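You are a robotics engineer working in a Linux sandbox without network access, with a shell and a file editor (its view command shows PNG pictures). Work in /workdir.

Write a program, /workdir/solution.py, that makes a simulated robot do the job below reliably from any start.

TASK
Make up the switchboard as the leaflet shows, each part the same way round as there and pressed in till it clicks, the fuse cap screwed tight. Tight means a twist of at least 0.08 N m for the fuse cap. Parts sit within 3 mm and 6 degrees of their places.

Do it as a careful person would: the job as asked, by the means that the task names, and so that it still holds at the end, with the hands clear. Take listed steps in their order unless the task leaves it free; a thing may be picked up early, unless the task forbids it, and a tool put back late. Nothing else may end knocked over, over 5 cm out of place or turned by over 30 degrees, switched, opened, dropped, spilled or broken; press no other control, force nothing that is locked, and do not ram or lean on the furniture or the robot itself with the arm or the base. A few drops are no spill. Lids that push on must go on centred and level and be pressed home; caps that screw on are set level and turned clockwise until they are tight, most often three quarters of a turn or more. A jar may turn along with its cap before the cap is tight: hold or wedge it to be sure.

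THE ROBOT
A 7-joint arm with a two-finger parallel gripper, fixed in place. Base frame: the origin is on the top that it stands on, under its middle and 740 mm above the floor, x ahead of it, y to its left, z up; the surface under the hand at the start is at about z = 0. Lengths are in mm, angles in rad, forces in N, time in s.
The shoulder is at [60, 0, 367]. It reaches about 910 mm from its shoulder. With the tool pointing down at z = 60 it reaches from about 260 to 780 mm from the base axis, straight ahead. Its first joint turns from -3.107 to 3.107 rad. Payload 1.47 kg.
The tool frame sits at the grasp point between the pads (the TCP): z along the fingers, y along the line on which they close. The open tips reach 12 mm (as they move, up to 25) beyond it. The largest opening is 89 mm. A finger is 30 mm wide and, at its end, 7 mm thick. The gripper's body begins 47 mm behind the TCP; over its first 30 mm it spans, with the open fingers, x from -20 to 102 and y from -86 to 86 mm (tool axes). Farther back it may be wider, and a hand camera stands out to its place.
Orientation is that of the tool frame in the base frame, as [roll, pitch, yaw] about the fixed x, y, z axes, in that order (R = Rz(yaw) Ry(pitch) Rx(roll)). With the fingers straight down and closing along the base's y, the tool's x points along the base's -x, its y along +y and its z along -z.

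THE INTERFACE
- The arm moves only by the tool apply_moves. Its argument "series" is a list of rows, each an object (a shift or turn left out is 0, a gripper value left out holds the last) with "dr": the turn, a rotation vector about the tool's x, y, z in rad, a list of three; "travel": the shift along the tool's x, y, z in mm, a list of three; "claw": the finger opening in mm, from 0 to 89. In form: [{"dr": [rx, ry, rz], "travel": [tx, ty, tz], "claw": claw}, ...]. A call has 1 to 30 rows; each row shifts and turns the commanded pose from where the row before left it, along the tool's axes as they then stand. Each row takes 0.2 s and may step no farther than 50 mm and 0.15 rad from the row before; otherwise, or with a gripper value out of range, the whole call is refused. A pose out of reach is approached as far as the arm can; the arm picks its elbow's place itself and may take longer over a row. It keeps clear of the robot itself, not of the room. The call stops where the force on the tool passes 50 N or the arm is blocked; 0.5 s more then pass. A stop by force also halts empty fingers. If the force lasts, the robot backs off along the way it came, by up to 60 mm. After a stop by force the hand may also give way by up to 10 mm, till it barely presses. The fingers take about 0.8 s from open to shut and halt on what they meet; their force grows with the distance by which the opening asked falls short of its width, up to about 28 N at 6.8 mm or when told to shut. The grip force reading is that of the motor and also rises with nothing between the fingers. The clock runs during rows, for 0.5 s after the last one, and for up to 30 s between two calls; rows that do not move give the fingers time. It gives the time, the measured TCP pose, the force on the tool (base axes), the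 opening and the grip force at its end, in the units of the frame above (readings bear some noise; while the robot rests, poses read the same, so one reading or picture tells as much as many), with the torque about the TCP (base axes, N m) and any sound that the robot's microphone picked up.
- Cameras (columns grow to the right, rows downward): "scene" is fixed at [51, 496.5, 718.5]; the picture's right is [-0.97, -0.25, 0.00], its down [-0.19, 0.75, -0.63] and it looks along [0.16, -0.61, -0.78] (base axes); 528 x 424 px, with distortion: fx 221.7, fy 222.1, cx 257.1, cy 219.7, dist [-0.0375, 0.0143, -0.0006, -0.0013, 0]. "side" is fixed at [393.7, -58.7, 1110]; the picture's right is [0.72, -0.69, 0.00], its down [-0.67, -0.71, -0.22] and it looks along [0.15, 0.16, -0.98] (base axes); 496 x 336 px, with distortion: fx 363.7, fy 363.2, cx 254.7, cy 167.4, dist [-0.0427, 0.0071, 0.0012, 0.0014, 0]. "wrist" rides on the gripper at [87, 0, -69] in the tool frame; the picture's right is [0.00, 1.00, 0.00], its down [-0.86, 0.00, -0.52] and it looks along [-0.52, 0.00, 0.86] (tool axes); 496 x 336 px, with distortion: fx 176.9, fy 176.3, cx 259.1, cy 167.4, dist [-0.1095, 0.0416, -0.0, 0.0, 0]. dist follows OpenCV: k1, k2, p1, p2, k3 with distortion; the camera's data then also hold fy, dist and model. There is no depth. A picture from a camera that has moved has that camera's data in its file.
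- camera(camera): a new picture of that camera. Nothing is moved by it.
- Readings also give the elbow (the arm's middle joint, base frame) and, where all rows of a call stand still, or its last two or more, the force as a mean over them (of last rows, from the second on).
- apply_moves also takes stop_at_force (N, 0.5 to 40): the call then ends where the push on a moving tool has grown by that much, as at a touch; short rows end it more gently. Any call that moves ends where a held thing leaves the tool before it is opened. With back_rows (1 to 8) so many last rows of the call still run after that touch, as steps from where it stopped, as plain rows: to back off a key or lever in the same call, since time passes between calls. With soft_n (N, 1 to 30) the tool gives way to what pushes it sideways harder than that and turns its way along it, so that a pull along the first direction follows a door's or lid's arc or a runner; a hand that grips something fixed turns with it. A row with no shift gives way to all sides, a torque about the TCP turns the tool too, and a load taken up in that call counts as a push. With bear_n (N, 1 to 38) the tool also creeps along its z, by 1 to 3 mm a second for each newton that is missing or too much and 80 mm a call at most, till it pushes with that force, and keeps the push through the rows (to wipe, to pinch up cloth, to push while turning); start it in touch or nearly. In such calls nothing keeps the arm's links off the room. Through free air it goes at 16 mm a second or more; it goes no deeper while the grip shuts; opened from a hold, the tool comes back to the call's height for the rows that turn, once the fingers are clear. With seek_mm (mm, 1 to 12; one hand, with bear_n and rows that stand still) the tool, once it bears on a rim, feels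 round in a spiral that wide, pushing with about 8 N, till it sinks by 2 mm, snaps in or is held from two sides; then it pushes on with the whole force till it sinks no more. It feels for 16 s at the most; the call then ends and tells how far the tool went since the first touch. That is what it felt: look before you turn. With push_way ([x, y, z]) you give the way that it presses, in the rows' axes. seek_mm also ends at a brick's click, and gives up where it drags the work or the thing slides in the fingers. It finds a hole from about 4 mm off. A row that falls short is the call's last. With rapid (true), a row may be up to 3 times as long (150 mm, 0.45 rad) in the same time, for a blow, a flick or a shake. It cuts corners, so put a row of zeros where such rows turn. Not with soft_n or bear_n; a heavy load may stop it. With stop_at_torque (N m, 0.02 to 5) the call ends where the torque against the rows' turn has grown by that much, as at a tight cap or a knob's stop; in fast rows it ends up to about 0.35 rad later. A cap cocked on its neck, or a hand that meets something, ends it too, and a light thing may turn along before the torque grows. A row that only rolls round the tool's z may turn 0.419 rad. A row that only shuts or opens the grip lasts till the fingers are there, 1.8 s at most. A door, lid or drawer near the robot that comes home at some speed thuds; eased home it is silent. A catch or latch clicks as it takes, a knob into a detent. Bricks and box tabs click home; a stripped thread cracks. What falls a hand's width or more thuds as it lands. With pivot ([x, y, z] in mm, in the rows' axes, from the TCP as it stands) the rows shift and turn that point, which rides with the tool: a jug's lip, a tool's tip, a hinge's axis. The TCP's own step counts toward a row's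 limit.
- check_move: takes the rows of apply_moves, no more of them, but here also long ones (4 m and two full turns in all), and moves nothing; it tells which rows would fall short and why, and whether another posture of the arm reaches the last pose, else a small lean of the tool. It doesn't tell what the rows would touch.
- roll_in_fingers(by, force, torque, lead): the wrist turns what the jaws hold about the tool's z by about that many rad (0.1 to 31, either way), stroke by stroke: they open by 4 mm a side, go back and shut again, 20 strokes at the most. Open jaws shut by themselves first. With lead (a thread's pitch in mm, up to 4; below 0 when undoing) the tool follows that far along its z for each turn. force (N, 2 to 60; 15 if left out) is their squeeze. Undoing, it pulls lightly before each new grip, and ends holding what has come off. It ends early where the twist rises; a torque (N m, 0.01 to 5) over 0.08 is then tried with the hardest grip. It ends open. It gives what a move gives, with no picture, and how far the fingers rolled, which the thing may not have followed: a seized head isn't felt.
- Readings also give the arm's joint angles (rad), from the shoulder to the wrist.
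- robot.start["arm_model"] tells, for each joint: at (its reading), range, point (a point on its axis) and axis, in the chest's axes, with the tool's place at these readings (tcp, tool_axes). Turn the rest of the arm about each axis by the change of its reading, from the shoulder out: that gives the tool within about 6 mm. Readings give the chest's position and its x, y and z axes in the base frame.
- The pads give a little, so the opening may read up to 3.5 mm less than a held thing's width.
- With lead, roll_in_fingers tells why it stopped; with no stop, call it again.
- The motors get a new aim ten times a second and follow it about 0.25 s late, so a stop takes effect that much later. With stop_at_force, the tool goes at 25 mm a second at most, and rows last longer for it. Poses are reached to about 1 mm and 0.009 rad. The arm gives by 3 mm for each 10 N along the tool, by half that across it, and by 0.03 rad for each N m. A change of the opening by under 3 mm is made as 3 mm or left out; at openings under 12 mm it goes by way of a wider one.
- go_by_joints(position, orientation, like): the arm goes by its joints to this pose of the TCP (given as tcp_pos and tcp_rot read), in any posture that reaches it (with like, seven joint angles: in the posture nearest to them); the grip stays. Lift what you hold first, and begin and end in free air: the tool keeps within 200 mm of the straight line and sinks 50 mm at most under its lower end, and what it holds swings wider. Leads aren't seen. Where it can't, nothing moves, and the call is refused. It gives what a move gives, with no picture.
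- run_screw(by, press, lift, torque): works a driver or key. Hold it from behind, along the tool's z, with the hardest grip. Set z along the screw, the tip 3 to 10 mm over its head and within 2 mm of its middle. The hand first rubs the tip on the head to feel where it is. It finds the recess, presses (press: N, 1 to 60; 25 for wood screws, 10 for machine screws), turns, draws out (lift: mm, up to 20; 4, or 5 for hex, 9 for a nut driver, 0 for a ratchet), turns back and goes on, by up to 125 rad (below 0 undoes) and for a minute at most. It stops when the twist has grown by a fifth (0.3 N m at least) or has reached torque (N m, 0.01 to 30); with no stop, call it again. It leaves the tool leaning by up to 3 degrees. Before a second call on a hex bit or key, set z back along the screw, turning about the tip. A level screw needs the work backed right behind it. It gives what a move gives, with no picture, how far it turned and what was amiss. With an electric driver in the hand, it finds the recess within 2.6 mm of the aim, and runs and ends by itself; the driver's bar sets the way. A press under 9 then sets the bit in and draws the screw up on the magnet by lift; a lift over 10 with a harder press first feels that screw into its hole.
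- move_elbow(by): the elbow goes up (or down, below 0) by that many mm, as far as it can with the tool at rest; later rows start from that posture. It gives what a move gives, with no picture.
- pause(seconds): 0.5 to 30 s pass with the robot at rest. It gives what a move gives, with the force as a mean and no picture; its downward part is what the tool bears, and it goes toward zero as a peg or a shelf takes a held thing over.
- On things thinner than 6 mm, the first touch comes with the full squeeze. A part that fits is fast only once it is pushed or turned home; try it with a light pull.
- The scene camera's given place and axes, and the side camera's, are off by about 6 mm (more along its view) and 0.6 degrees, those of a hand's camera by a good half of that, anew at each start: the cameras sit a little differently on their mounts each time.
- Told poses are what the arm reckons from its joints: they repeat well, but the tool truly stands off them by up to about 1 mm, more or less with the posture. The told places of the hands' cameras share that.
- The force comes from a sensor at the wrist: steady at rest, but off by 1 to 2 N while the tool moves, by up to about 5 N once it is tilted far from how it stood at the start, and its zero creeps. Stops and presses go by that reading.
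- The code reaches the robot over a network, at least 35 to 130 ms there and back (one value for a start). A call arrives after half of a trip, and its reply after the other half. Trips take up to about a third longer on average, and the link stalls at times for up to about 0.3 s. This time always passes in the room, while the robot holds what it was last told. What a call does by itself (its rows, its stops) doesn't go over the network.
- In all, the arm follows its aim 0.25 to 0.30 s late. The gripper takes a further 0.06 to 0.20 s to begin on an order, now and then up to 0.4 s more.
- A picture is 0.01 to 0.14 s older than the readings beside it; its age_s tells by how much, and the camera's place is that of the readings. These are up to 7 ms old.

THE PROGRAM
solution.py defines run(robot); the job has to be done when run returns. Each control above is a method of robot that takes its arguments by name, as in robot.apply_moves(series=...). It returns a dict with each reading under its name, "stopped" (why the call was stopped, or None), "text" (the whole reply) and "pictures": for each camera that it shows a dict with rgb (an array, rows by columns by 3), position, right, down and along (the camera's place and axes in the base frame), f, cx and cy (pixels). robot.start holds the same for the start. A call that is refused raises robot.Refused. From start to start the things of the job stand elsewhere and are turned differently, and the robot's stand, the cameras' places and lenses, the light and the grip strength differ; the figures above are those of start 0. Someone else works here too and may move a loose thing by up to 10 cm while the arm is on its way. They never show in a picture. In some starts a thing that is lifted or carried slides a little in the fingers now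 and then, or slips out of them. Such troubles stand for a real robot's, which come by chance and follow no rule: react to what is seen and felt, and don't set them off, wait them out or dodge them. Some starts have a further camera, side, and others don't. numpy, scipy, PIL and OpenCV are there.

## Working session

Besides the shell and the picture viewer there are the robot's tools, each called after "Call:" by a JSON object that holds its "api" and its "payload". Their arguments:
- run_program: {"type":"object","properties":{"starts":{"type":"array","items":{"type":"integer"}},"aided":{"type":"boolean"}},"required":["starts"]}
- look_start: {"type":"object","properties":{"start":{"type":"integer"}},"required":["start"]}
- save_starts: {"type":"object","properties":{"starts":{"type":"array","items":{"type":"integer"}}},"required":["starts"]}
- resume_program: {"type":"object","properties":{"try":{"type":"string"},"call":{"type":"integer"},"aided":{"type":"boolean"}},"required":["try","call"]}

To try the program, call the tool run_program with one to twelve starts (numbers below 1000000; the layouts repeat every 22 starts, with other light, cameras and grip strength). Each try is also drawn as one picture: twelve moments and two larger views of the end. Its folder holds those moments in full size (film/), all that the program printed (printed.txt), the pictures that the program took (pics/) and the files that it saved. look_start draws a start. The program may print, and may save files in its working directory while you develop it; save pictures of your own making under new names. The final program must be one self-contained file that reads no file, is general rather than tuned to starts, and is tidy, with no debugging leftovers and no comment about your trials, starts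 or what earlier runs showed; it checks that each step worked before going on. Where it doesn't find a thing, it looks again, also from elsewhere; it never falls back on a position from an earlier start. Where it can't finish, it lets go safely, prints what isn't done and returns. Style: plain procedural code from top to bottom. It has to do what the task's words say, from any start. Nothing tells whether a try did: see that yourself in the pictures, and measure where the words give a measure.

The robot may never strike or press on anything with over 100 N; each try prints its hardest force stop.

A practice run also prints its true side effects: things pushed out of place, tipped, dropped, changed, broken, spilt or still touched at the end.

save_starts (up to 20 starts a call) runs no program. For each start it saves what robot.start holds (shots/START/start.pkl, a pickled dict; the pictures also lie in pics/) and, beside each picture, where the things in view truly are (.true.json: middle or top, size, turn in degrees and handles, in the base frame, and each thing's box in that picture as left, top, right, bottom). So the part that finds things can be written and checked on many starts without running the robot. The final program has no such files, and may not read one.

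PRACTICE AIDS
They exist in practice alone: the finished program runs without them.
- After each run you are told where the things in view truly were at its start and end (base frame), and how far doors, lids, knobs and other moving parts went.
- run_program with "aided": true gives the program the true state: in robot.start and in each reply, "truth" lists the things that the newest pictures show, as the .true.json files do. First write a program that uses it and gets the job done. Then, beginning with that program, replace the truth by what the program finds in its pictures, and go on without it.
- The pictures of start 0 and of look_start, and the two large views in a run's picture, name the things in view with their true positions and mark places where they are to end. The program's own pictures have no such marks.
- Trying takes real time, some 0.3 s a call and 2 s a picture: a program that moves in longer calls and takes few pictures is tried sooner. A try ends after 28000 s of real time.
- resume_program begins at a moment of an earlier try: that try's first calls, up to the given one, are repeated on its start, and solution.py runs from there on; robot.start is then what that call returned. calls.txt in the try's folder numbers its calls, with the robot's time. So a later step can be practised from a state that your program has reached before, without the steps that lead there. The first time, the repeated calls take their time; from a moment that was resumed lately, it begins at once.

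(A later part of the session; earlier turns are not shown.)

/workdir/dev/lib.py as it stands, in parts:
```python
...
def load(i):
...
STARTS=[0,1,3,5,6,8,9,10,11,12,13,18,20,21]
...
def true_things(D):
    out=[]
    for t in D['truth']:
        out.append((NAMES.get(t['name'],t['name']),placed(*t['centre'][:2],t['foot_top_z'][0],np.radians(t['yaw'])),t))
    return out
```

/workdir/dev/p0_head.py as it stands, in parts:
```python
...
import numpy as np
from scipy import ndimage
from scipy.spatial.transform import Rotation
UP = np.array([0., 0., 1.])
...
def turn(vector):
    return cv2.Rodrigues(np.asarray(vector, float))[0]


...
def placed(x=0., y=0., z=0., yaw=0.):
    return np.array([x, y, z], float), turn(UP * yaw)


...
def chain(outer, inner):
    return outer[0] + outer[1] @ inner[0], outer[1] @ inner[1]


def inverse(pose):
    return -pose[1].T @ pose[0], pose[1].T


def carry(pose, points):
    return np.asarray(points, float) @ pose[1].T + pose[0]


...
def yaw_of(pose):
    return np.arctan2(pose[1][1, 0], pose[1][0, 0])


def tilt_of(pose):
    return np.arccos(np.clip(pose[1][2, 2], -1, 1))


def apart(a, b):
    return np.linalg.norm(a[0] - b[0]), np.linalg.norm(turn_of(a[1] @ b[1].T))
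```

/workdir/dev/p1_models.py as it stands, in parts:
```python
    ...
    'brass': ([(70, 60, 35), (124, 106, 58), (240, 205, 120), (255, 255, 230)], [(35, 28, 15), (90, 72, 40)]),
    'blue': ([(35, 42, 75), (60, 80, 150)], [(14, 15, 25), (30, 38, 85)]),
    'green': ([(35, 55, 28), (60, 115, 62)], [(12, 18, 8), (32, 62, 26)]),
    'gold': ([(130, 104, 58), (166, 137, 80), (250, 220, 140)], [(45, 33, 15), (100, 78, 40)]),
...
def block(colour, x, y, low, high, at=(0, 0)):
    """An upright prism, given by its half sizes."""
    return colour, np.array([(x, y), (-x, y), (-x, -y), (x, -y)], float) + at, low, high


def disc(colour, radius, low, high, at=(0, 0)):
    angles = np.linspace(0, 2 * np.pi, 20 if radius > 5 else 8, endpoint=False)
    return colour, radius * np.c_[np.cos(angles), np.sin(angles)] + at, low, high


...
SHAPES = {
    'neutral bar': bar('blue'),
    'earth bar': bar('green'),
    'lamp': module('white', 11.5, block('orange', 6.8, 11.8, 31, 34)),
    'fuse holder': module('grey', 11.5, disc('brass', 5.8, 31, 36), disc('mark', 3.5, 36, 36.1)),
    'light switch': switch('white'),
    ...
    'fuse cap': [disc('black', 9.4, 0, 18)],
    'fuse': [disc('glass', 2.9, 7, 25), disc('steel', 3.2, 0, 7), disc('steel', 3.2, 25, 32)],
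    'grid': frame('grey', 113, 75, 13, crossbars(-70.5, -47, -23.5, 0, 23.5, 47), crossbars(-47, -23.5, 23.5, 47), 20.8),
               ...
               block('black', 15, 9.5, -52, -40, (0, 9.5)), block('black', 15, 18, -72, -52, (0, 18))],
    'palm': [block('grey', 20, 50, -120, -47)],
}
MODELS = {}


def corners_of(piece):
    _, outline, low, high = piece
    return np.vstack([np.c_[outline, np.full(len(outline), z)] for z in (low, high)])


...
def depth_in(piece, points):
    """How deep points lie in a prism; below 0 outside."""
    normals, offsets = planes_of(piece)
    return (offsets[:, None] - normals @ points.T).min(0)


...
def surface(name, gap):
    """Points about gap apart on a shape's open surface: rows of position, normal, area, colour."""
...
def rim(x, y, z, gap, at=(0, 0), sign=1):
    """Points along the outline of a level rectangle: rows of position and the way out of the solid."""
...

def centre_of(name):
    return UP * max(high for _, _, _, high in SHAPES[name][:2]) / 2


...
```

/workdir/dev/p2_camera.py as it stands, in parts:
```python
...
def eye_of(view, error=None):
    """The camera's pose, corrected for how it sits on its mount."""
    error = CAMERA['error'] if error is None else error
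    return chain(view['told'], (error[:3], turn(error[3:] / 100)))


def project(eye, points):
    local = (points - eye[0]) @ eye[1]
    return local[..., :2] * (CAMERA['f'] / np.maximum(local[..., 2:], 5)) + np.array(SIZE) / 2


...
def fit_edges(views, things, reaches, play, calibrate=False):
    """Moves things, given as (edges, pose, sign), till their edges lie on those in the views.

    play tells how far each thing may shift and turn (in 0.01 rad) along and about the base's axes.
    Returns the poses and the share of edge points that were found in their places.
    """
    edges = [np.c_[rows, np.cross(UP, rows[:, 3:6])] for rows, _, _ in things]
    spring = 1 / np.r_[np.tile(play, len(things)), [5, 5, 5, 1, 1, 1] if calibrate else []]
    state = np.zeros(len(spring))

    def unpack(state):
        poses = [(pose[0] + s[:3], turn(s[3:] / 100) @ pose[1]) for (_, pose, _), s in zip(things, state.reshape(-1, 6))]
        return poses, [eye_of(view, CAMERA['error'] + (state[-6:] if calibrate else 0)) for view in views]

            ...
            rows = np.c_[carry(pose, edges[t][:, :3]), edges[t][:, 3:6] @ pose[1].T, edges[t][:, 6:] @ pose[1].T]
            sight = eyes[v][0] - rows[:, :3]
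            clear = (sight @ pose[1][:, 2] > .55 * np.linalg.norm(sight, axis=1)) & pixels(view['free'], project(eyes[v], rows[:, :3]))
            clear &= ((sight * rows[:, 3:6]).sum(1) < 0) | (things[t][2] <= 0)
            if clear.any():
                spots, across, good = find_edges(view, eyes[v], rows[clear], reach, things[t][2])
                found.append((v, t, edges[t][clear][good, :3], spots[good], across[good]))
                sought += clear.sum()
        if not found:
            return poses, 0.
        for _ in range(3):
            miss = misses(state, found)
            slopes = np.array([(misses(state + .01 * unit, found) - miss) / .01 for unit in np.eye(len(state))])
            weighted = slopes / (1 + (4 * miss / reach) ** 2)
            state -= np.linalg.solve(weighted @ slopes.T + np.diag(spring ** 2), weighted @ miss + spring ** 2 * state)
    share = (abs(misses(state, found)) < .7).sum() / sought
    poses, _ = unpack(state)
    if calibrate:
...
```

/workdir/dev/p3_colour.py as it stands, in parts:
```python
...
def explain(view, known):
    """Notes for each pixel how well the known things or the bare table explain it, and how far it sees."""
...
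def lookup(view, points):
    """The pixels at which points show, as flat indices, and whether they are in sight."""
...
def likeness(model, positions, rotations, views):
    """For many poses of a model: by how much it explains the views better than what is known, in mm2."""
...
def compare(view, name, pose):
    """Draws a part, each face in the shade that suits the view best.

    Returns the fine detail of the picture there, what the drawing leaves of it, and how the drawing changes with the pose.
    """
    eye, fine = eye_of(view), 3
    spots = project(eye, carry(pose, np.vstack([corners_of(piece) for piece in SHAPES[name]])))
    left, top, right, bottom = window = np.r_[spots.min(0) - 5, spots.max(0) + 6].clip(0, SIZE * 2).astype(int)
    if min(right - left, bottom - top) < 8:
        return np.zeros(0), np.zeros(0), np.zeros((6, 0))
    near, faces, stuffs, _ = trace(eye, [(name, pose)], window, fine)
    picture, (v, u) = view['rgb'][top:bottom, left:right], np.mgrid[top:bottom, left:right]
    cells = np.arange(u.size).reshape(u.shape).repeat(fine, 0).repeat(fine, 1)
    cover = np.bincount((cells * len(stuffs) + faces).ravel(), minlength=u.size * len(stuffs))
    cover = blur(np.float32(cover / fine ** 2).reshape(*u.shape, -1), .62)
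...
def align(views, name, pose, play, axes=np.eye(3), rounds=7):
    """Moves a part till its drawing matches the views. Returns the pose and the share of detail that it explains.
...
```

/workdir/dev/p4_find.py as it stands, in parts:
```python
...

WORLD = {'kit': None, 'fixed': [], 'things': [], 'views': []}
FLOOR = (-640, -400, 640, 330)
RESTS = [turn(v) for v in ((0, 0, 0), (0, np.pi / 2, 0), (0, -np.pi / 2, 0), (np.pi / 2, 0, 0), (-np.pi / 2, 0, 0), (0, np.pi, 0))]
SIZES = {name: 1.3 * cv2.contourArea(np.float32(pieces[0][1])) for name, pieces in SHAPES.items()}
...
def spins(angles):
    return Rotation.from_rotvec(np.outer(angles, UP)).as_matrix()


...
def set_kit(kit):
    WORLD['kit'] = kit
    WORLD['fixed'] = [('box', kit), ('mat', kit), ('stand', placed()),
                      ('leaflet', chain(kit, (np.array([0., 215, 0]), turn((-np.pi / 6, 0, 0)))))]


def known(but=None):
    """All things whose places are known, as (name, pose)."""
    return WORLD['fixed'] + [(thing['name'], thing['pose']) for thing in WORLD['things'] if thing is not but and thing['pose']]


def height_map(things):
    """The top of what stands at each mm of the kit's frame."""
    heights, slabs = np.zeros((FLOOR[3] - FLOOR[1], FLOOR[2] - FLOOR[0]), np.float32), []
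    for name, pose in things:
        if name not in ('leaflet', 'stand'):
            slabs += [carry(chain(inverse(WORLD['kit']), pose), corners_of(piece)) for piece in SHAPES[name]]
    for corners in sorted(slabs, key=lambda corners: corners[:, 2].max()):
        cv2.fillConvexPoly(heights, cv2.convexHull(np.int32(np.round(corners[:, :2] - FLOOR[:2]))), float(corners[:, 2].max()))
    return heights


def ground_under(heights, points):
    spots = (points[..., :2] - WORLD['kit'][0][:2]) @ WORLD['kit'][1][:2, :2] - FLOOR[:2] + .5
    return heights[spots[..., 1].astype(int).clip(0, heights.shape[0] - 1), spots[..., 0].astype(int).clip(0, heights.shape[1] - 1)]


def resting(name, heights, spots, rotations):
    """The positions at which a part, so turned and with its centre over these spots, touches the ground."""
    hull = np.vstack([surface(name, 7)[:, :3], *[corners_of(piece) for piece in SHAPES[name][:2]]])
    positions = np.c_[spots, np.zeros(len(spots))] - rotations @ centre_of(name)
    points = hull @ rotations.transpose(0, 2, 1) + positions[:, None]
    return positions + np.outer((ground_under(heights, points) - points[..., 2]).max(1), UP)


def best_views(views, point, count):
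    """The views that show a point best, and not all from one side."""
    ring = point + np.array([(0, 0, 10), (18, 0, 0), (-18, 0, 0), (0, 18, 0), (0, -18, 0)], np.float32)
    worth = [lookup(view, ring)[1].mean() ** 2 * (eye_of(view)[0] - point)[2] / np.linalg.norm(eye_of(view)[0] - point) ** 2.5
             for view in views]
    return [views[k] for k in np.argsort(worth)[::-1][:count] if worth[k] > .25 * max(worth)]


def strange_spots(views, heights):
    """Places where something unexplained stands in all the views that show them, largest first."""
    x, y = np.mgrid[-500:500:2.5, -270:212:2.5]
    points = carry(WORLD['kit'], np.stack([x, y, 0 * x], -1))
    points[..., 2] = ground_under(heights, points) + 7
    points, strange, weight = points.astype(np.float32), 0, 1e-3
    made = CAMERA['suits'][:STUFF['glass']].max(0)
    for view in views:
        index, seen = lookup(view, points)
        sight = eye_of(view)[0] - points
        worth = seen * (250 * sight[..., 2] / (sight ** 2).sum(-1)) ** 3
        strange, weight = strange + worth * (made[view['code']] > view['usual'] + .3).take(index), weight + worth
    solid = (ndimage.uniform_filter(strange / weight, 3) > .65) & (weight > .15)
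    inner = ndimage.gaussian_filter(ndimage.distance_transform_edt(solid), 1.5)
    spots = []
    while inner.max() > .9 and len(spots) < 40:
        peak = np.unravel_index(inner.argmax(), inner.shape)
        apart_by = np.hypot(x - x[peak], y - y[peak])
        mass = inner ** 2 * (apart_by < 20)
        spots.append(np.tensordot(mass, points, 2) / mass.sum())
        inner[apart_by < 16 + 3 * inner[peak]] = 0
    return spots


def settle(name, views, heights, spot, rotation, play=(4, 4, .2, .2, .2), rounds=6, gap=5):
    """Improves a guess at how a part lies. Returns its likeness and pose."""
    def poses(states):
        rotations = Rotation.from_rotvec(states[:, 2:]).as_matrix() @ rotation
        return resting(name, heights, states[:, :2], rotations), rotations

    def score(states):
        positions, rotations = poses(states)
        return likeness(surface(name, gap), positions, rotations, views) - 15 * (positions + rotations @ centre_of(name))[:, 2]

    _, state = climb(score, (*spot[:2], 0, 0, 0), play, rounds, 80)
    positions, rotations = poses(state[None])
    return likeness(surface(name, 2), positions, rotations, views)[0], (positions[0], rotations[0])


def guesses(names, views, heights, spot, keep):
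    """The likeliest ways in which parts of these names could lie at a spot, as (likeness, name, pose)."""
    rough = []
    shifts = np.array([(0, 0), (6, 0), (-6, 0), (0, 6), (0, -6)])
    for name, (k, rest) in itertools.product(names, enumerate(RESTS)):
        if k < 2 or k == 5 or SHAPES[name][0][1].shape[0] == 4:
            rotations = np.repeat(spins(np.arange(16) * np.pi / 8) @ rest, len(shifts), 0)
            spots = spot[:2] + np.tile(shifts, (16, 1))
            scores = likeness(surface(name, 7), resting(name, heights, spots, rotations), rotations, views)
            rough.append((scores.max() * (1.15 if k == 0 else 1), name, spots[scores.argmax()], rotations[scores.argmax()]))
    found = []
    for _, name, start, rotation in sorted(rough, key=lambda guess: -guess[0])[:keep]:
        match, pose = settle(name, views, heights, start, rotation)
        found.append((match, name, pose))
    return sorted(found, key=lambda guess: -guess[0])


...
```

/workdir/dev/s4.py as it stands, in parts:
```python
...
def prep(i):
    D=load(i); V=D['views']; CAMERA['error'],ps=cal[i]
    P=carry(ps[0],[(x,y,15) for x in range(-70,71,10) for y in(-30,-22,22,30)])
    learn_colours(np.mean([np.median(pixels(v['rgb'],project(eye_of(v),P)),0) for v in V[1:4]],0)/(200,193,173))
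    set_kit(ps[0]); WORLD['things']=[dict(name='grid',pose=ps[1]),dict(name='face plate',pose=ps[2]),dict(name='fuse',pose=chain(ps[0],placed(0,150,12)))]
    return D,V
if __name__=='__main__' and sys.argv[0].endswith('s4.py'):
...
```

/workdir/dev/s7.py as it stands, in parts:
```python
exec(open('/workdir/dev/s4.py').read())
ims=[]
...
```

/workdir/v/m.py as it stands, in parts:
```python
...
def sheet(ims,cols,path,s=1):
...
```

View /workdir/v/a.png

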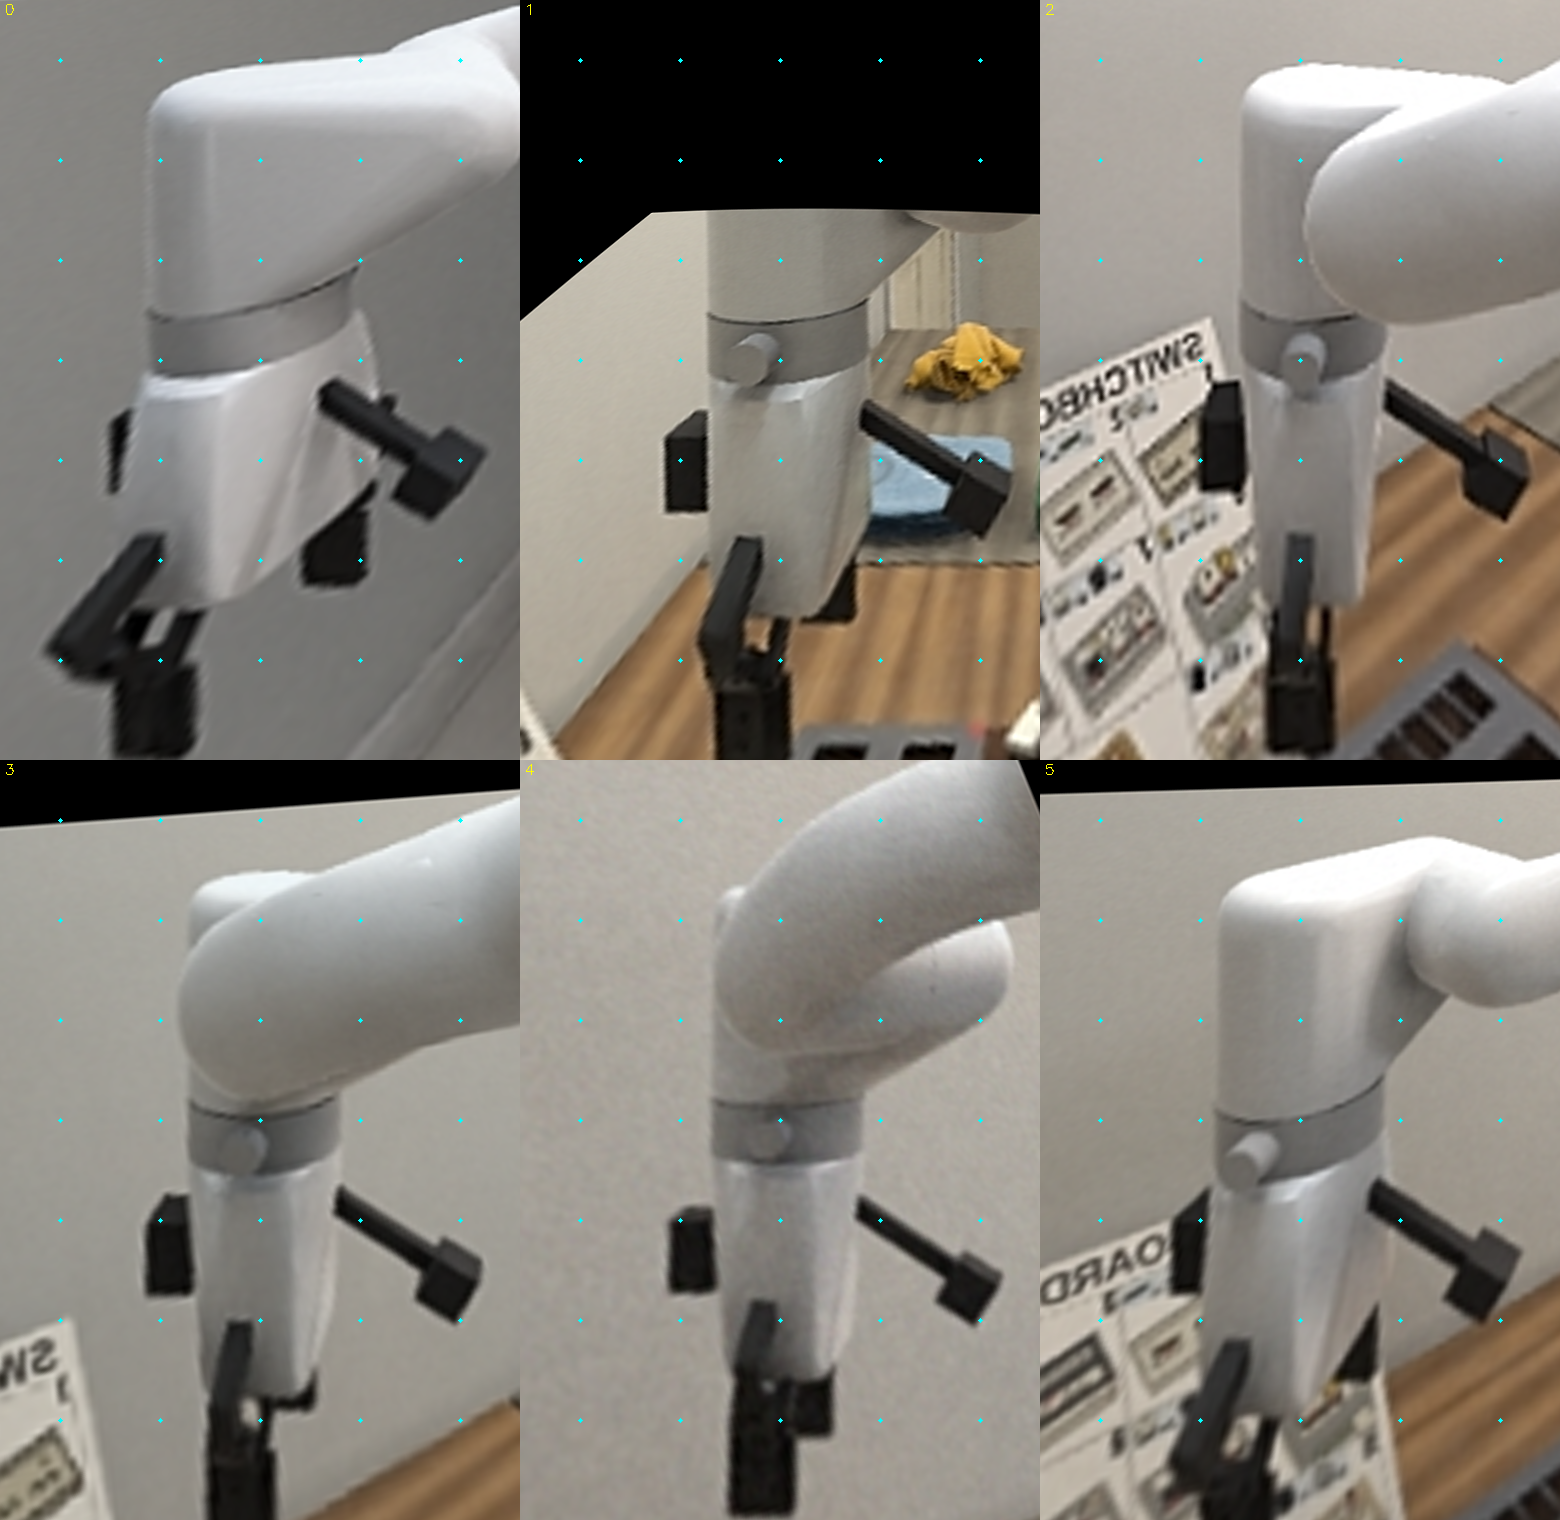

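```bash
cd /workdir; python3 - <<'E'
s=open('dev/p1_models.py').read()
s=s.replace("""    'palm': [block('grey', 20, 50, -120, -47)],
""","""    'palm': [block('grey', 22, 50, -77, -47), block('grey', 38, 58, -170, -77), block('grey', 42, 42, -295, -170),
             block('black', 12, 30, -127, -73, (-48, 0)), block('black', 27, 6, -140, -85, (63, 0)),
             block('black', 17, 16, -105, -60, (99, 0))],
    'table': [block('wood', 1500, 1500, -50, 0)],
""")
s=s.replace("[disc('glass', 2.9, 7, 25), disc('steel', 3.2, 0, 7)","[disc('glass', 3, .1, 31.9), disc('steel', 3.2, 0, 7)")
s=s.replace("MODELS = {}\n","""ROUND = ('knob', 'fuse cap', 'fuse')
FRAMES = ('grid', 'face plate')
MODELS = {}
""")
s=s.replace('''def centre_of(name):''','''def edges_of(name):
    """The top edges by which the box or a frame is measured."""
    if name == 'box':
        return rim(113, 75, 57, 8)
    x, y, z, window = (113, 75, 13, (92.5, 20.8)) if name == 'grid' else (115, 77, 8, (94.5, 23.25))
    return np.vstack([rim(x, y, z, 8), *[rim(*window, z, 10, (0, row), -1) for row in (-34, 34)]])


def corners_in(name):
    return np.vstack([corners_of(piece) for piece in SHAPES[name]])


def same_turns(name):
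    """The turns about its upright that make no difference to a part."""
    if name in ROUND:
        return np.arange(24) * np.pi / 12
    return (0, np.pi) if name in ('lamp', 'fuse holder', 'charger', 'neutral bar', 'earth bar') else (0,)


def centre_of(name):''')
open('dev/p1_models.py','w').write(s)

s=open('dev/p3_colour.py').read()
s=s.replace("np.vstack([corners_of(piece) for piece in SHAPES[name]])","corners_in(name)")
open('dev/p3_colour.py','w').write(s)

s=open('dev/p2_camera.py').read()
s=s.replace("play tells how far each thing may shift and turn (in 0.01 rad) along and about the base's axes.","play tells how far each thing may shift and turn (in 0.01 rad) along and about its own axes.")
s=s.replace("[(pose[0] + s[:3], turn(s[3:] / 100) @ pose[1]) for","[chain(pose, (s[:3], turn(s[3:] / 100))) for")
s=s.replace("        if not found:\n","        if sum(len(points) for _, _, points, _, _ in found) < 8:\n")
open('dev/p2_camera.py','w').write(s)

s=open('dev/p4_find.py').read()
s=s.replace("WORLD = {'kit': None, 'fixed': [], 'things': [], 'views': []}","WORLD = {'things': [], 'fitted': [], 'open': []}")
s=s.replace("import ndimage","import ndimage")
a=s.index("def known("); b=s.index("def height_map")
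s=s[:a]+'''def known(but=None):
    """All things whose places are known, as (name, pose)."""
    fitted = [(name, chain(WORLD['board'], place)) for name, place in WORLD['fitted']]
    return WORLD['fixed'] + fitted + [(thing['name'], thing['pose']) for thing in WORLD['things'] if thing is not but]


'''+s[b:]
s=s.replace("    WORLD['kit'] = kit\n","    WORLD['kit'] = WORLD['board'] = kit\n")
s=s.replace('''def strange_spots(views, heights):''','''def strange_spots(views, heights, margin):''').replace("np.mgrid[-500:500:2.5, -270:212:2.5]","np.mgrid[-490 - margin:490 + margin:2.5, -240 - margin:212 + margin:2.5]")
a=s.index("def guesses")
s=s[:a]+'''def guesses(names, views, heights, spot):
    """The likeliest ways in which parts of these names could lie at a spot, as (likeness, name, pose)."""
    ring = 25 * spins(np.arange(16) * np.pi / 8)[:, :, 0]
    slope = np.cross(ground_under(heights, spot + ring).clip(0, 14) @ ring, UP)
    lies = [(np.eye(3), rest) for rest in RESTS]
    if np.linalg.norm(slope) > 500:
        lies += [(turn(slope / np.linalg.norm(slope) * angle), RESTS[0]) for angle in (.4, .8)]
    rough, spots = [], spot[:2] + np.tile([(0, 0), (6, 0), (-6, 0), (0, 6), (0, -6)], (16, 1))
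    for name, (k, (tip, rest)) in itertools.product(names, enumerate(lies)):
        if name not in ROUND or k not in (2, 3, 4, 5):
            rotations = np.repeat(tip @ spins(np.arange(16) * np.pi / 8) @ rest, 5, 0)
            scores = likeness(surface(name, 7), resting(name, heights, spots, rotations), rotations, views)
            rough.append((scores.max() + (200 if k == 0 else 0), name, spots[scores.argmax()], rotations[scores.argmax()]))
    found = []
    for _, name, start, rotation in sorted(rough, key=lambda guess: -guess[0])[:9]:
        match, pose = settle(name, views, heights, start, rotation)
        found.append((match, name, pose))
    return sorted(found, key=lambda guess: -guess[0])


def look_alikes(name):
    """The shifts and turns after which a part looks nearly the same."""
    if name.endswith('bar'):
        return [placed(x) for x in (0, -10.5, 10.5)]
    count = 4 if name in ('fan regulator', 'socket', 'charger') else 2 if name.endswith(('switch', 'push')) else 1
    return [placed(yaw=2 * np.pi * k / count) for k in range(count)]


def polish(name, views, heights, rough):
    """The exact pose of a part that lies about so, its marks the right way round, and how well it matches."""
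    if name in ROUND and rough[1][2, 2] < 0:
        rough = chain(rough, (2 * centre_of(name), RESTS[5]))
    fits = []
    for pose in [chain(rough, change) for change in look_alikes(name)]:
        if tilt_of(pose) < .25:
            level = turn(UP * yaw_of(pose))
            flat = resting(name, heights, carry(pose, centre_of(name))[None, :2], level[None])[0], level
            fits.append(align(views, name, flat, (3, 3, .2, .01, .01, 3)))
        if tilt_of(pose) > .1:
            fit, share = align(views, name, pose, (3, 3, 1, 2, 2, 3), rounds=12)
            fits.append((fit, share - .03))
    return max(fits, key=lambda fit: fit[1])


def identify(views, heights, spot):
    """What could lie at a spot: for each likely name, how well it matches and its pose."""
    options = {}
    found = guesses(sorted(set(WORLD['open']) - set(FRAMES)), views, heights, spot) if views else []
    for match, name, rough in found:
        if match > max(0, .7 * found[0][0]):
            pose, share = polish(name, views, heights, rough)
            quality = share + .3 * min(match / SIZES[name], 1.5) + .5 * match / found[0][0]
            if share > .4 and quality > options.get(name, (1.15,))[0]:
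                options[name] = quality, pose
    return options


def assign():
    """Gives each thing the name that suits it, so that no name is used more often than it is wanted."""
    things, names = WORLD['things'], WORLD['open']
    table = np.array([[thing['options'].get(name, (0,))[0] for name in names] for thing in things]).reshape(len(things), len(names))
    WORLD['things'] = []
    for row, column in zip(*optimize.linear_sum_assignment(table, maximize=True)):
        if table[row, column] > 0:
            thing = things[row]
            if thing.get('name') != names[column]:
                thing.update(name=names[column], pose=thing['options'][names[column]][1])
            WORLD['things'].append(thing)


def add_thing(options):
    """Enters a thing, unless a better match already stands in its place."""
    name = max(options, key=lambda name: options[name][0])
    new = {'name': name, 'pose': options[name][1], 'options': options}
    for thing in WORLD['things']:
        if thing['name'] not in FRAMES and np.linalg.norm(middle_of(thing) - middle_of(new)) < 17:
            if max(quality for quality, _ in thing['options'].values()) < options[name][0]:
                thing.update(new)
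            return
    WORLD['things'].append(new)


def middle_of(thing):
    return carry(thing['pose'], centre_of(thing['name']))


def discover(views, margin=0):
    """Enters the parts that the views show and that are not yet known. Returns the spots that stay unexplained."""
    for view in views:
        explain(view, known())
    heights, left = height_map(known()), []
    for spot in strange_spots(views, heights, margin):
        inside = [depth_in(piece, carry(inverse(thing['pose']), [spot]))[0] > -8
                  for thing in WORLD['things'] if thing['name'] not in FRAMES for piece in SHAPES[thing['name']]]
        if not any(inside):
            options = identify(best_views(views, spot, 3), heights, spot)
            if options:
                add_thing(options)
            else:
                left.append(spot)
    assign()
    return left
'''
open('dev/p4_find.py','w').write(s)
s=open('dev/p0_head.py').read()
s=s.replace("from scipy import ndimage","from scipy import ndimage, optimize")
open('dev/p0_head.py','w').write(s)
s=open('dev/s4.py').read()
a=s.index("    set_kit(ps[0]);"); b=s.index("    return D,V")
s=s[:a]+'''    set_kit(ps[0]); WORLD['things']=[dict(name=n,pose=p,options={n:(9,p)}) for n,p in(('grid',ps[1]),('face plate',ps[2]),('fuse',chain(ps[0],placed(0,150,12))))]
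    WORLD['open']=['grid','face plate','fuse','neutral bar','earth bar','lamp','fuse holder',*['light switch']*3,'bell push','fan regulator','socket','socket','charger','power switch','power switch','knob','fuse cap']
    return D,V
'''
open('dev/s4.py','w').write(s)
E
cat > dev/s5.py <<'E'
exec(open('/workdir/dev/s4.py').read())
for i in map(int,sys.argv[1:]):
    D,V=prep(i); V=V[1:12]; t=time.time(); TT=true_things(D)
    left=discover(V)
    for th in WORLD['things'][3:]:
        c=middle_of(th); p=carry(inverse(WORLD['kit']),c); nm=th['name']
        n,tp,tt=min(TT,key=lambda x:np.linalg.norm(x[1][0][:2]-c[:2]))
        d=np.linalg.norm(tp[0][:2]-c[:2]); ye=(np.degrees(yaw_of(th['pose']))-tt['yaw']+180)%360-180
        if len(same_turns(n))==2: ye=(ye+90)%180-90
        q=th['options'][nm][0]
        if d<2.5 and n==nm and abs(ye)<2 and abs(tt['tilt']-np.degrees(tilt_of(th['pose'])))<3 and q>1.4: continue
        if nm in('knob','fuse cap') and q>1.6 and tilt_of(th['pose'])<.02 and d>30: continue
        print(p.round(),'%s t%d e%.1f,%.1f y%.0f'%(n,tt['tilt'],*(c-tt['centre'])[:2],ye) if d<30 else '-','||',nm,'%.2f t%d'%(q,np.degrees(tilt_of(th['pose']))),{k[:5]:round(float(v[0]),2) for k,v in th['options'].items()})
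    print(i,'%.1fs'%(time.time()-t),len(WORLD['things']),len(left))
    pickle.dump(WORLD,open(f'dev/world{i}.pkl','wb'))
E
export OMP_NUM_THREADS=1 OPENBLAS_NUM_THREADS=1; python3 dev/s5.py 11 3 0 1 6 8 10 > /tmp/a & python3 dev/s5.py 5 13 9 12 18 20 21 >/tmp/b; wait; cat /tmp/a /tmp/b
```

```text
[433. -44.  10.] power switch t85 e1.3,1.1 y0 || power switch 1.74 t78 {'lamp': 1.78, 'fuse ': 1.76, 'power': 1.74, 'light': 1.73, 'bell ': 1.72}
[ 315. -126.   11.] - || fuse cap 1.43 t82 {'fuse ': 1.43}
11 20.8s 19 10
[ 350. -127.    9.] - || fuse cap 1.60 t0 {'fuse ': 1.6}
3 17.1s 18 11
0 12.0s 19 4
[-86. 175.  21.] neutral bar t0 e-0.4,0.8 y0 || neutral bar 1.40 t0 {'neutr': 1.4, 'fuse': 1.5}
1 15.8s 19 5
[ 82. 127.  21.] earth bar t0 e0.2,1.1 y-0 || earth bar 1.36 t0 {'earth': 1.36}
6 14.8s 19 7
8 17.3s 19 5
[-320.  -73.   19.] - || knob 1.53 t0 {'knob': 1.53}
10 27.6s 19 4
[ -51. -137.   22.] fan regulator t20 e0.5,1.0 y-180 || socket 1.59 t19 {'socke': 1.59}
[237. -87.  27.] socket t0 e-1.6,0.4 y180 || fan regulator 1.59 t0 {'socke': 1.8, 'fan r': 1.59, 'charg': 1.47}
[-407.   26.   23.] light switch t30 e-0.6,-1.9 y-178 || light switch 1.44 t27 {'light': 1.44, 'lamp': 1.2}
[ 409. -125.    9.] - || fuse cap 1.44 t89 {'fuse ': 1.44}
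[ 71. 130.  20.] earth bar t0 e-0.8,-0.7 y-0 || earth bar 1.40 t0 {'earth': 1.4}
5 17.6s 19 2
[-438.   30.    9.] light switch t85 e-0.9,1.1 y20 || light switch 1.61 t82 {'light': 1.61, 'bell ': 1.6, 'power': 1.6, 'lamp': 1.55}
[ 27. 124.  21.] earth bar t0 e-0.6,0.3 y0 || earth bar 1.32 t0 {'earth': 1.32}
13 22.2s 19 5
[-320.  -73.   19.] - || knob 1.51 t0 {'knob': 1.51}
9 12.3s 19 3
[ 229. -128.    9.] - || fuse cap 1.55 t0 {'fuse ': 1.55}
12 16.4s 19 7
18 17.8s 19 8
[-320.  -72.   19.] - || knob 1.60 t0 {'knob': 1.6}
20 17.0s 18 4
21 21.2s 19 8
```

```bash
cd /workdir; cat > dev/s8.py <<'E'
exec(open('/workdir/dev/s4.py').read())
A={}; tot={}
for i in STARTS:
    D,V=prep(i); V=V[1:12]
    for v in V: explain(v,known())
    for n,p,tt in true_things(D):
        if tt['tilt'] or n in FRAMES: continue
        vs=best_views(V,p[0]+UP*10,3); p,_=align(vs,n,p,(3,3,.05,.02,.02,3)); m=surface(n,1.5)
        tot.setdefault(n,[]).append(likeness(m,p[0][None],p[1][None],vs)[0]/SIZES[n])
        if not(n.endswith('bar') or n=='fuse'): continue
        for v in vs:
            W=carry(p,m[:,:3]); N=m[:,3:6]@p[1].T; s=eye_of(v)[0]-W; f=((s*N).sum(1)/np.linalg.norm(s,axis=1)).clip(0)*m[:,6]
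            idx,seen=lookup(v,W); st=m[:,7].astype(int)+(N[:,2]<.5)
            g=(CAMERA['suits'][st,v['code'].take(idx)]-v['usual'].take(idx)).clip(-2.5,2.5); c=v['rgb'].reshape(-1,3)[idx]/CAMERA['gain']
            for k in set(st):
                q=(st==k)&seen&(f>0)
                A.setdefault((n[:5],list(COLOURS)[k//2],k%2),[]).append(np.c_[f[q],g[q],c[q]])
for k,a in sorted(A.items()):
    a=np.vstack(a)
    if len(a)==0: continue
    o=np.argsort(a[:,2:].sum(1)); w=np.cumsum(a[o,0])/a[:,0].sum()
    print(k,'area %.0f gain %.2f'%(a[:,0].sum()/42,a[:,0]@a[:,1]/a[:,0].sum()),*[a[o][(w>x)&(w<x+.2),2:].mean(0).round().astype(int) for x in(0,.2,.4,.6,.8)])
for n,t in tot.items(): print(n,np.round([min(t),np.median(t)],2))
E
python3 dev/s8.py
```

```text
('earth', 'brass', np.int64(0)) area 268 gain 1.14 [90 80 49] [109  96  65] [124 111  77] [147 134  95] [188 176 139]
('earth', 'brass', np.int64(1)) area 102 gain 1.22 [33 32  5] [43 46 16] [50 54 24] [63 65 33] [96 94 61]
('earth', 'green', np.int64(0)) area 201 gain -0.53 [42 50 27] [56 69 42] [73 82 53] [100  95  64] [139 129  97]
('earth', 'green', np.int64(1)) area 205 gain 0.82 [21 28 11] [30 40 19] [37 44 24] [44 50 30] [58 65 42]
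('earth', 'steel', np.int64(0)) area 87 gain 0.73 [109  99  76] [121 112  91] [145 135 112] [193 187 162] [242 241 220]
('fuse', 'glass', np.int64(1)) area 37 gain -0.26 [85 70 52] [103  88  68] [116  99  79] [132 113  90] [151 131 105]
('fuse', 'steel', np.int64(0)) area 32 gain -0.79 [101  87  74] [123 111  97] [142 128 110] [164 155 141] [225 220 210]
('fuse', 'steel', np.int64(1)) area 19 gain -0.94 [61 47 33] [81 66 51] [96 81 65] [112  97  80] [150 138 122]
('neutr', 'blue', np.int64(0)) area 203 gain -0.48 [40 40 50] [57 58 73] [76 74 82] [109  99  85] [161 145 115]
('neutr', 'blue', np.int64(1)) area 184 gain 1.35 [23 22 33] [32 30 41] [38 36 47] [44 42 55] [63 60 73]
('neutr', 'brass', np.int64(0)) area 271 gain 1.11 [97 85 63] [121 106  78] [139 125  94] [166 150 112] [210 198 160]
('neutr', 'brass', np.int64(1)) area 92 gain -0.05 [38 33 32] [49 45 45] [57 54 54] [71 66 61] [119 109  93]
('neutr', 'steel', np.int64(0)) area 88 gain 1.04 [116 105  83] [137 125 103] [165 155 129] [205 200 176] [249 247 221]
neutral bar [0.26 0.54]
earth bar [0.35 0.62]
lamp [1.46 1.62]
fuse holder [0.5 1.9]
light switch [0.82 1.79]
bell push [0.86 1.35]
fan regulator [1.53 1.63]
socket [1.53 1.71]
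charger [1.04 1.63]
power switch [0.85 1.44]
fuse [-1.9 -1.6]
```

```bash
cd /workdir; python3 - <<'E'
s=open('dev/p1_models.py').read()
s=s.replace("'blue': ([(35, 42, 75), (60, 80, 150)], [(14, 15, 25), (30, 38, 85)])","'blue': ([(60, 80, 150), (36, 40, 66), (80, 78, 88)], [(14, 15, 25), (30, 38, 85)])")
s=s.replace("'green': ([(35, 55, 28), (60, 115, 62)], [(12, 18, 8), (32, 62, 26)])","'green': ([(60, 115, 62), (35, 52, 26), (95, 100, 62)], [(12, 18, 8), (32, 62, 26)])")
open('dev/p1_models.py','w').write(s)
s=open('dev/p4_find.py').read()
a=s.index("    found = []\n    for _, name, start"); b=s.index("def look_alikes")
s=s[:a]+'''    found = [(*settle(name, views, heights, start, rotation), name)
             for _, name, start, rotation in sorted(rough, key=lambda guess: -guess[0])[:6]]
    _, pose, first = max(found, key=lambda guess: guess[0])
    for name in names:
        if name != first and SIZES[name] == SIZES[first]:
            turned = [chain(pose, change) for change in look_alikes(name)]
            scores = likeness(surface(name, 2), *map(np.array, zip(*turned)), views)
            found.append((scores.max(), turned[scores.argmax()], name))
    return sorted(found, key=lambda guess: -guess[0])


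'''+s[b:]
s=s.replace("as (likeness, name, pose).","as (likeness, pose, name).")
s=s.replace('''    for match, name, rough in found:
        if match > max(0, .7 * found[0][0]):
''','''    for k, (match, rough, name) in enumerate(found):
        tried = any(other == name and pose[1][2] @ rough[1][2] > .97 and apart(pose, rough)[0] < 4 for _, pose, other in found[:k])
        if match > max(.1 * SIZES[name], .7 * found[0][0]) and not tried:
''')
s=s.replace("    rough, spots = [], spot[:2] + np.tile([(0, 0), (6, 0), (-6, 0), (0, 6), (0, -6)], (16, 1))\n","    rough, shifts = [], np.tile([(0, 0, 0), (6, 0, 0), (-6, 0, 0), (0, 6, 0), (0, -6, 0)], (16, 1))\n")
s=s.replace("            scores = likeness(surface(name, 7), resting","            along = rotations[:, :, 0] * np.tile((0, 9, -9, 18, -18), 16)[:, None]\n            spots = (spot + (along if name.endswith('bar') else shifts))[:, :2]\n            scores = likeness(surface(name, 7), resting")
open('dev/p4_find.py','w').write(s)
E
export OMP_NUM_THREADS=1 OPENBLAS_NUM_THREADS=1; python3 dev/s5.py 11 3 0 1 6 8 10 > /tmp/a & python3 dev/s5.py 5 13 9 12 18 20 21 >/tmp/b; wait; cat /tmp/a /tmp/b
```

```text
[433. -44.  10.] power switch t85 e1.3,1.1 y0 || power switch 1.75 t78 {'lamp': 1.77, 'fuse ': 1.76, 'light': 1.75, 'power': 1.75, 'bell ': 1.74}
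[ 315. -126.   11.] - || fuse cap 1.44 t80 {'fuse ': 1.44}
11 17.7s 19 9
3 16.8s 18 10
0 13.3s 19 4
1 14.8s 19 5
6 22.0s 18 7
8 17.2s 19 5
[-320.  -73.   19.] - || knob 1.53 t0 {'knob': 1.53}
10 23.5s 19 6
[ -51. -137.   21.] fan regulator t20 e0.4,1.0 y1 || socket 1.51 t19 {'socke': 1.51}
[237. -87.  27.] socket t0 e-1.6,0.4 y180 || fan regulator 1.59 t0 {'socke': 1.79, 'fan r': 1.59, 'charg': 1.46}
[-404.   27.   25.] light switch t30 e2.1,-3.2 y-177 || light switch 1.26 t24 {'light': 1.26, 'lamp': 1.22}
[ 409. -125.    9.] - || fuse cap 1.30 t91 {'fuse ': 1.3}
5 16.7s 19 2
[-438.   31.    9.] light switch t85 e-0.8,1.1 y-160 || light switch 1.61 t82 {'light': 1.61, 'power': 1.6, 'bell ': 1.6, 'lamp': 1.55}
[-219.    5.   27.] power switch t0 e-1.1,2.0 y180 || power switch 1.57 t0 {'power': 1.57}
13 20.3s 19 4
[-320.  -73.   19.] - || knob 1.51 t0 {'knob': 1.51}
9 13.7s 19 2
[ 229. -128.    9.] - || fuse cap 1.56 t0 {'fuse ': 1.56}
12 16.3s 19 6
18 18.5s 19 8
[-320.  -72.   19.] - || knob 1.59 t0 {'knob': 1.59}
20 16.1s 19 4
21 15.7s 19 9
```

```bash
cd /workdir; cat > dev/s9.py <<'E'
exec(open('/workdir/dev/s4.py').read())
import collections
ims=[]
for i,x,y in ((5,-51,-138),(3,0,0),(6,0,0)):
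    D,V=prep(i); V=V[1:12]; W=pickle.load(open(f'dev/world{i}.pkl','rb'))
    miss=list((collections.Counter(W['open'])-collections.Counter(t['name'] for t in W['things'])))
    for v in V: explain(v,known())
    H=height_map(known())
    P=carry(WORLD['kit'],[x,y,7]) if x else [p[0] for n,p,t in true_things(D) if n in miss][0]
    print(i,miss)
    for s in strange_spots(V,H,0):
        if np.linalg.norm(s[:2]-P[:2])<35:
            vs=best_views(V,s,3); print((s-P).round(),len(vs))
            for m,p,n in guesses(sorted(set(WORLD['open'])-set(FRAMES)),vs,H,s):
                q,sh=polish(n,vs,H,p); print('   ',n,round(m),np.degrees(tilt_of(p)).round(),(p[0]-P).round(),'%.2f'%sh,np.degrees(tilt_of(q)).round())
            for v in vs:
                c=project(eye_of(v),P+UP*10); im=cv2.getRectSubPix(v['rgb'],(80,80),tuple(c)); ims.append(cv2.resize((255*(im.clip(0,255)/255)**.8).astype(np.uint8),None,fx=3,fy=3,interpolation=cv2.INTER_CUBIC))
sheet(ims,6,'v/a.png',1)
E
python3 dev/s9.py
```

```text
5 []
[-4.  1. -0.] 3
    fan regulator 4603 15.0 [5. 4. 1.] 0.76 20.0
    socket 4290 15.0 [5. 4. 1.] 0.64 20.0
    fan regulator 3940 6.0 [-1. -0. -5.] 0.75 20.0
    charger 3794 2.0 [-2.  1. -6.] 0.02 0.0
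    charger 3110 15.0 [5. 4. 1.] 0.64 20.0
    light switch 1967 1.0 [ 3.  3. -7.] 0.32 0.0
    lamp 1908 6.0 [ 6.  2. -5.] 0.46 5.0
    knob 1770 2.0 [ 1.  2. -6.] 0.19 0.0
3 ['power switch']
[ 0. -1.  7.] 3
    power switch 1991 2.0 [-0. -2.  0.] 0.76 0.0
    lamp 1227 2.0 [-0. -2.  1.] 0.41 0.0
    lamp 1210 2.0 [-0. -2.  0.] 0.41 0.0
    bell push 471 3.0 [-1. -2.  0.] 0.76 0.0
    bell push 462 2.0 [-0. -2.  0.] 0.76 0.0
    light switch 391 2.0 [-0. -2.  0.] 0.76 0.0
    light switch 359 2.0 [-1. -2.  0.] 0.76 0.0
    fuse 89 48.0 [-1.  4.  2.] 0.50 53.0
    fuse holder -303 2.0 [ 0. -3.  1.] 0.34 0.0
    fuse holder -400 2.0 [-0. -2.  0.] 0.34 0.0
6 ['charger']
[ 4. -0.  8.] 3
    charger 3919 169.0 [-1.  1. 40.] 0.21 165.0
    charger 3165 88.0 [18.  5. 23.] -0.01 93.0
    charger 3105 87.0 [18.  7. 22.] -0.15 89.0
    charger 3005 88.0 [16. 16. 23.] -0.10 90.0
    charger 2996 87.0 [19. 11. 23.] -0.15 86.0
    socket 2862 167.0 [ 1.  1. 40.] 0.18 160.0
    fan regulator 2841 169.0 [-1.  1. 40.] 0.21 165.0
    socket 2809 169.0 [-1.  1. 40.] 0.21 165.0
```

View /workdir/v/a.png

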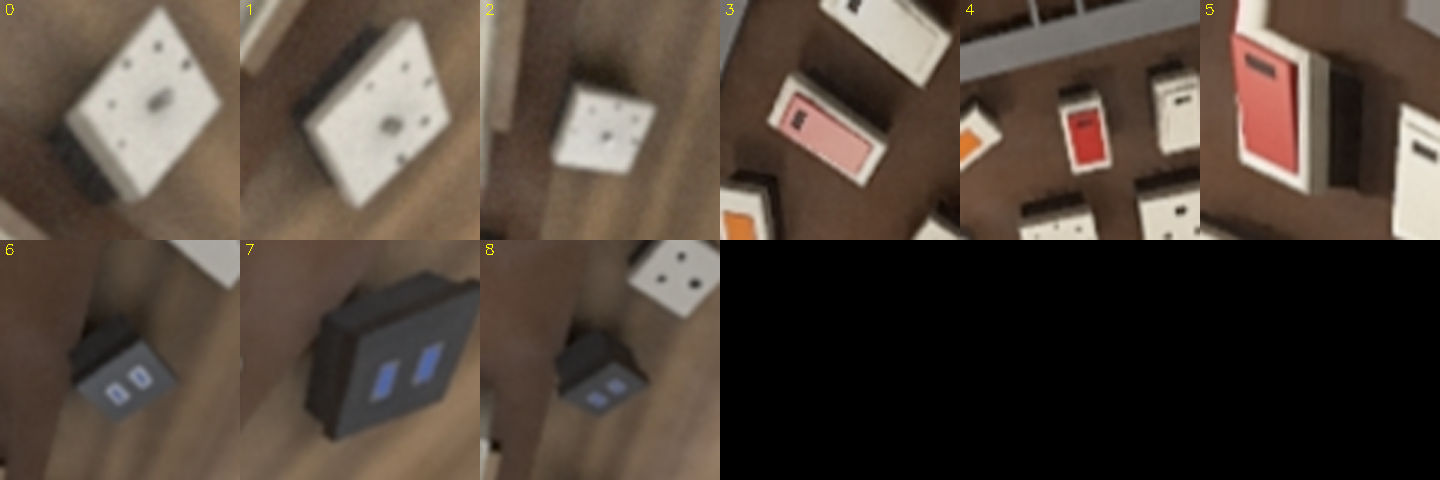

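```bash
cd /workdir; python3 - <<'E'
s=open('dev/p4_find.py').read()
s=s.replace("ring = 25 * spins","ring = 36 * spins")
a=s.index("    _, pose, first = max(found"); b=s.index("    return sorted(found, key=lambda guess: -guess[0])")
s=s[:a]+s[b:]
s=s.replace("[:6]]","[:7]]")
a=s.index("def identify"); b=s.index("def assign")
s=s[:a]+'''def likeness_at(name, pose, views):
    return likeness(surface(name, 2), pose[0][None], pose[1][None], views)[0]


def identify(views, heights, spot):
    """What could lie at a spot: for each likely name, how well it matches and its pose."""
    names, fits = sorted(set(WORLD['open']) - set(FRAMES)), []
    found = guesses(names, views, heights, spot) if views and names else []
    for match, rough, name in found:
        if match > max(.1 * SIZES[name], .7 * found[0][0]) and not any(
                share > .72 and SIZES[other] == SIZES[name] for other, _, share in fits):
            fits.append((name, *polish(name, views, heights, rough)))
    if not fits:
        return {}
    first, pose, _ = max(fits, key=lambda fit: fit[2] + .5 * likeness_at(*fit[:2], views) / found[0][0])
    for name in names:
        if name != first and SIZES[name] == SIZES[first] and likeness_at(name, pose, views) > .65 * likeness_at(first, pose, views):
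            fits.append((name, *polish(name, views, heights, pose)))
    matches, options = [likeness_at(name, pose, views) for name, pose, _ in fits], {}
    for (name, pose, share), match in zip(fits, matches):
        quality = share + .3 * min(match / SIZES[name], 1.5) + .5 * match / max(*matches, found[0][0])
        if share > .4 and quality > options.get(name, (1.15,))[0]:
            options[name] = quality, pose
    return options


'''+s[b:]
s=s.replace("    return likeness(surface(name, 2), positions, rotations, views)[0], (positions[0], rotations[0])","    return likeness_at(name, (positions[0], rotations[0]), views), (positions[0], rotations[0])")
open('dev/p4_find.py','w').write(s)
E
export OMP_NUM_THREADS=1 OPENBLAS_NUM_THREADS=1; python3 dev/s5.py 11 3 0 1 6 8 10 > /tmp/a & python3 dev/s5.py 5 13 9 12 18 20 21 >/tmp/b; wait; cat /tmp/a /tmp/b
```

```text
[433. -44.  11.] power switch t85 e1.4,1.2 y1 || lamp 1.77 t79 {'lamp': 1.77, 'bell ': 1.73, 'fuse ': 1.75, 'light': 1.73, 'power': 1.74}
[ 315. -127.   10.] - || fuse cap 1.40 t89 {'fuse ': 1.4}
11 19.7s 18 10
[ 350. -127.    9.] - || fuse cap 1.55 t0 {'fuse ': 1.55}
3 15.9s 18 10
0 10.8s 19 4
1 11.0s 19 5
[ 78. 126.  21.] earth bar t0 e-3.4,3.5 y-0 || earth bar 1.26 t0 {'earth': 1.26}
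6 10.0s 19 8
8 10.1s 19 5
[-320.  -73.   19.] - || knob 1.51 t0 {'knob': 1.51}
10 13.3s 19 6
[ 409. -125.    9.] - || fuse cap 1.28 t85 {'fuse ': 1.28}
5 13.4s 19 3
[-438.   30.    9.] light switch t85 e-0.9,1.1 y21 || light switch 1.61 t82 {'light': 1.61, 'bell ': 1.61, 'power': 1.61, 'lamp': 1.56}
[-219.    5.   27.] power switch t0 e-1.1,2.1 y180 || power switch 1.57 t0 {'power': 1.57}
13 17.9s 19 5
[-320.  -73.   19.] - || knob 1.51 t0 {'knob': 1.51}
9 11.4s 19 2
[-167.  -53.   19.] - || knob 1.60 t0 {'knob': 1.6}
[ 229. -128.    9.] - || fuse cap 1.47 t0 {'fuse ': 1.47}
12 12.6s 19 7
18 12.0s 19 8
[-320.  -72.   19.] - || knob 1.60 t0 {'knob': 1.6}
20 10.4s 19 4
21 12.6s 19 10
```

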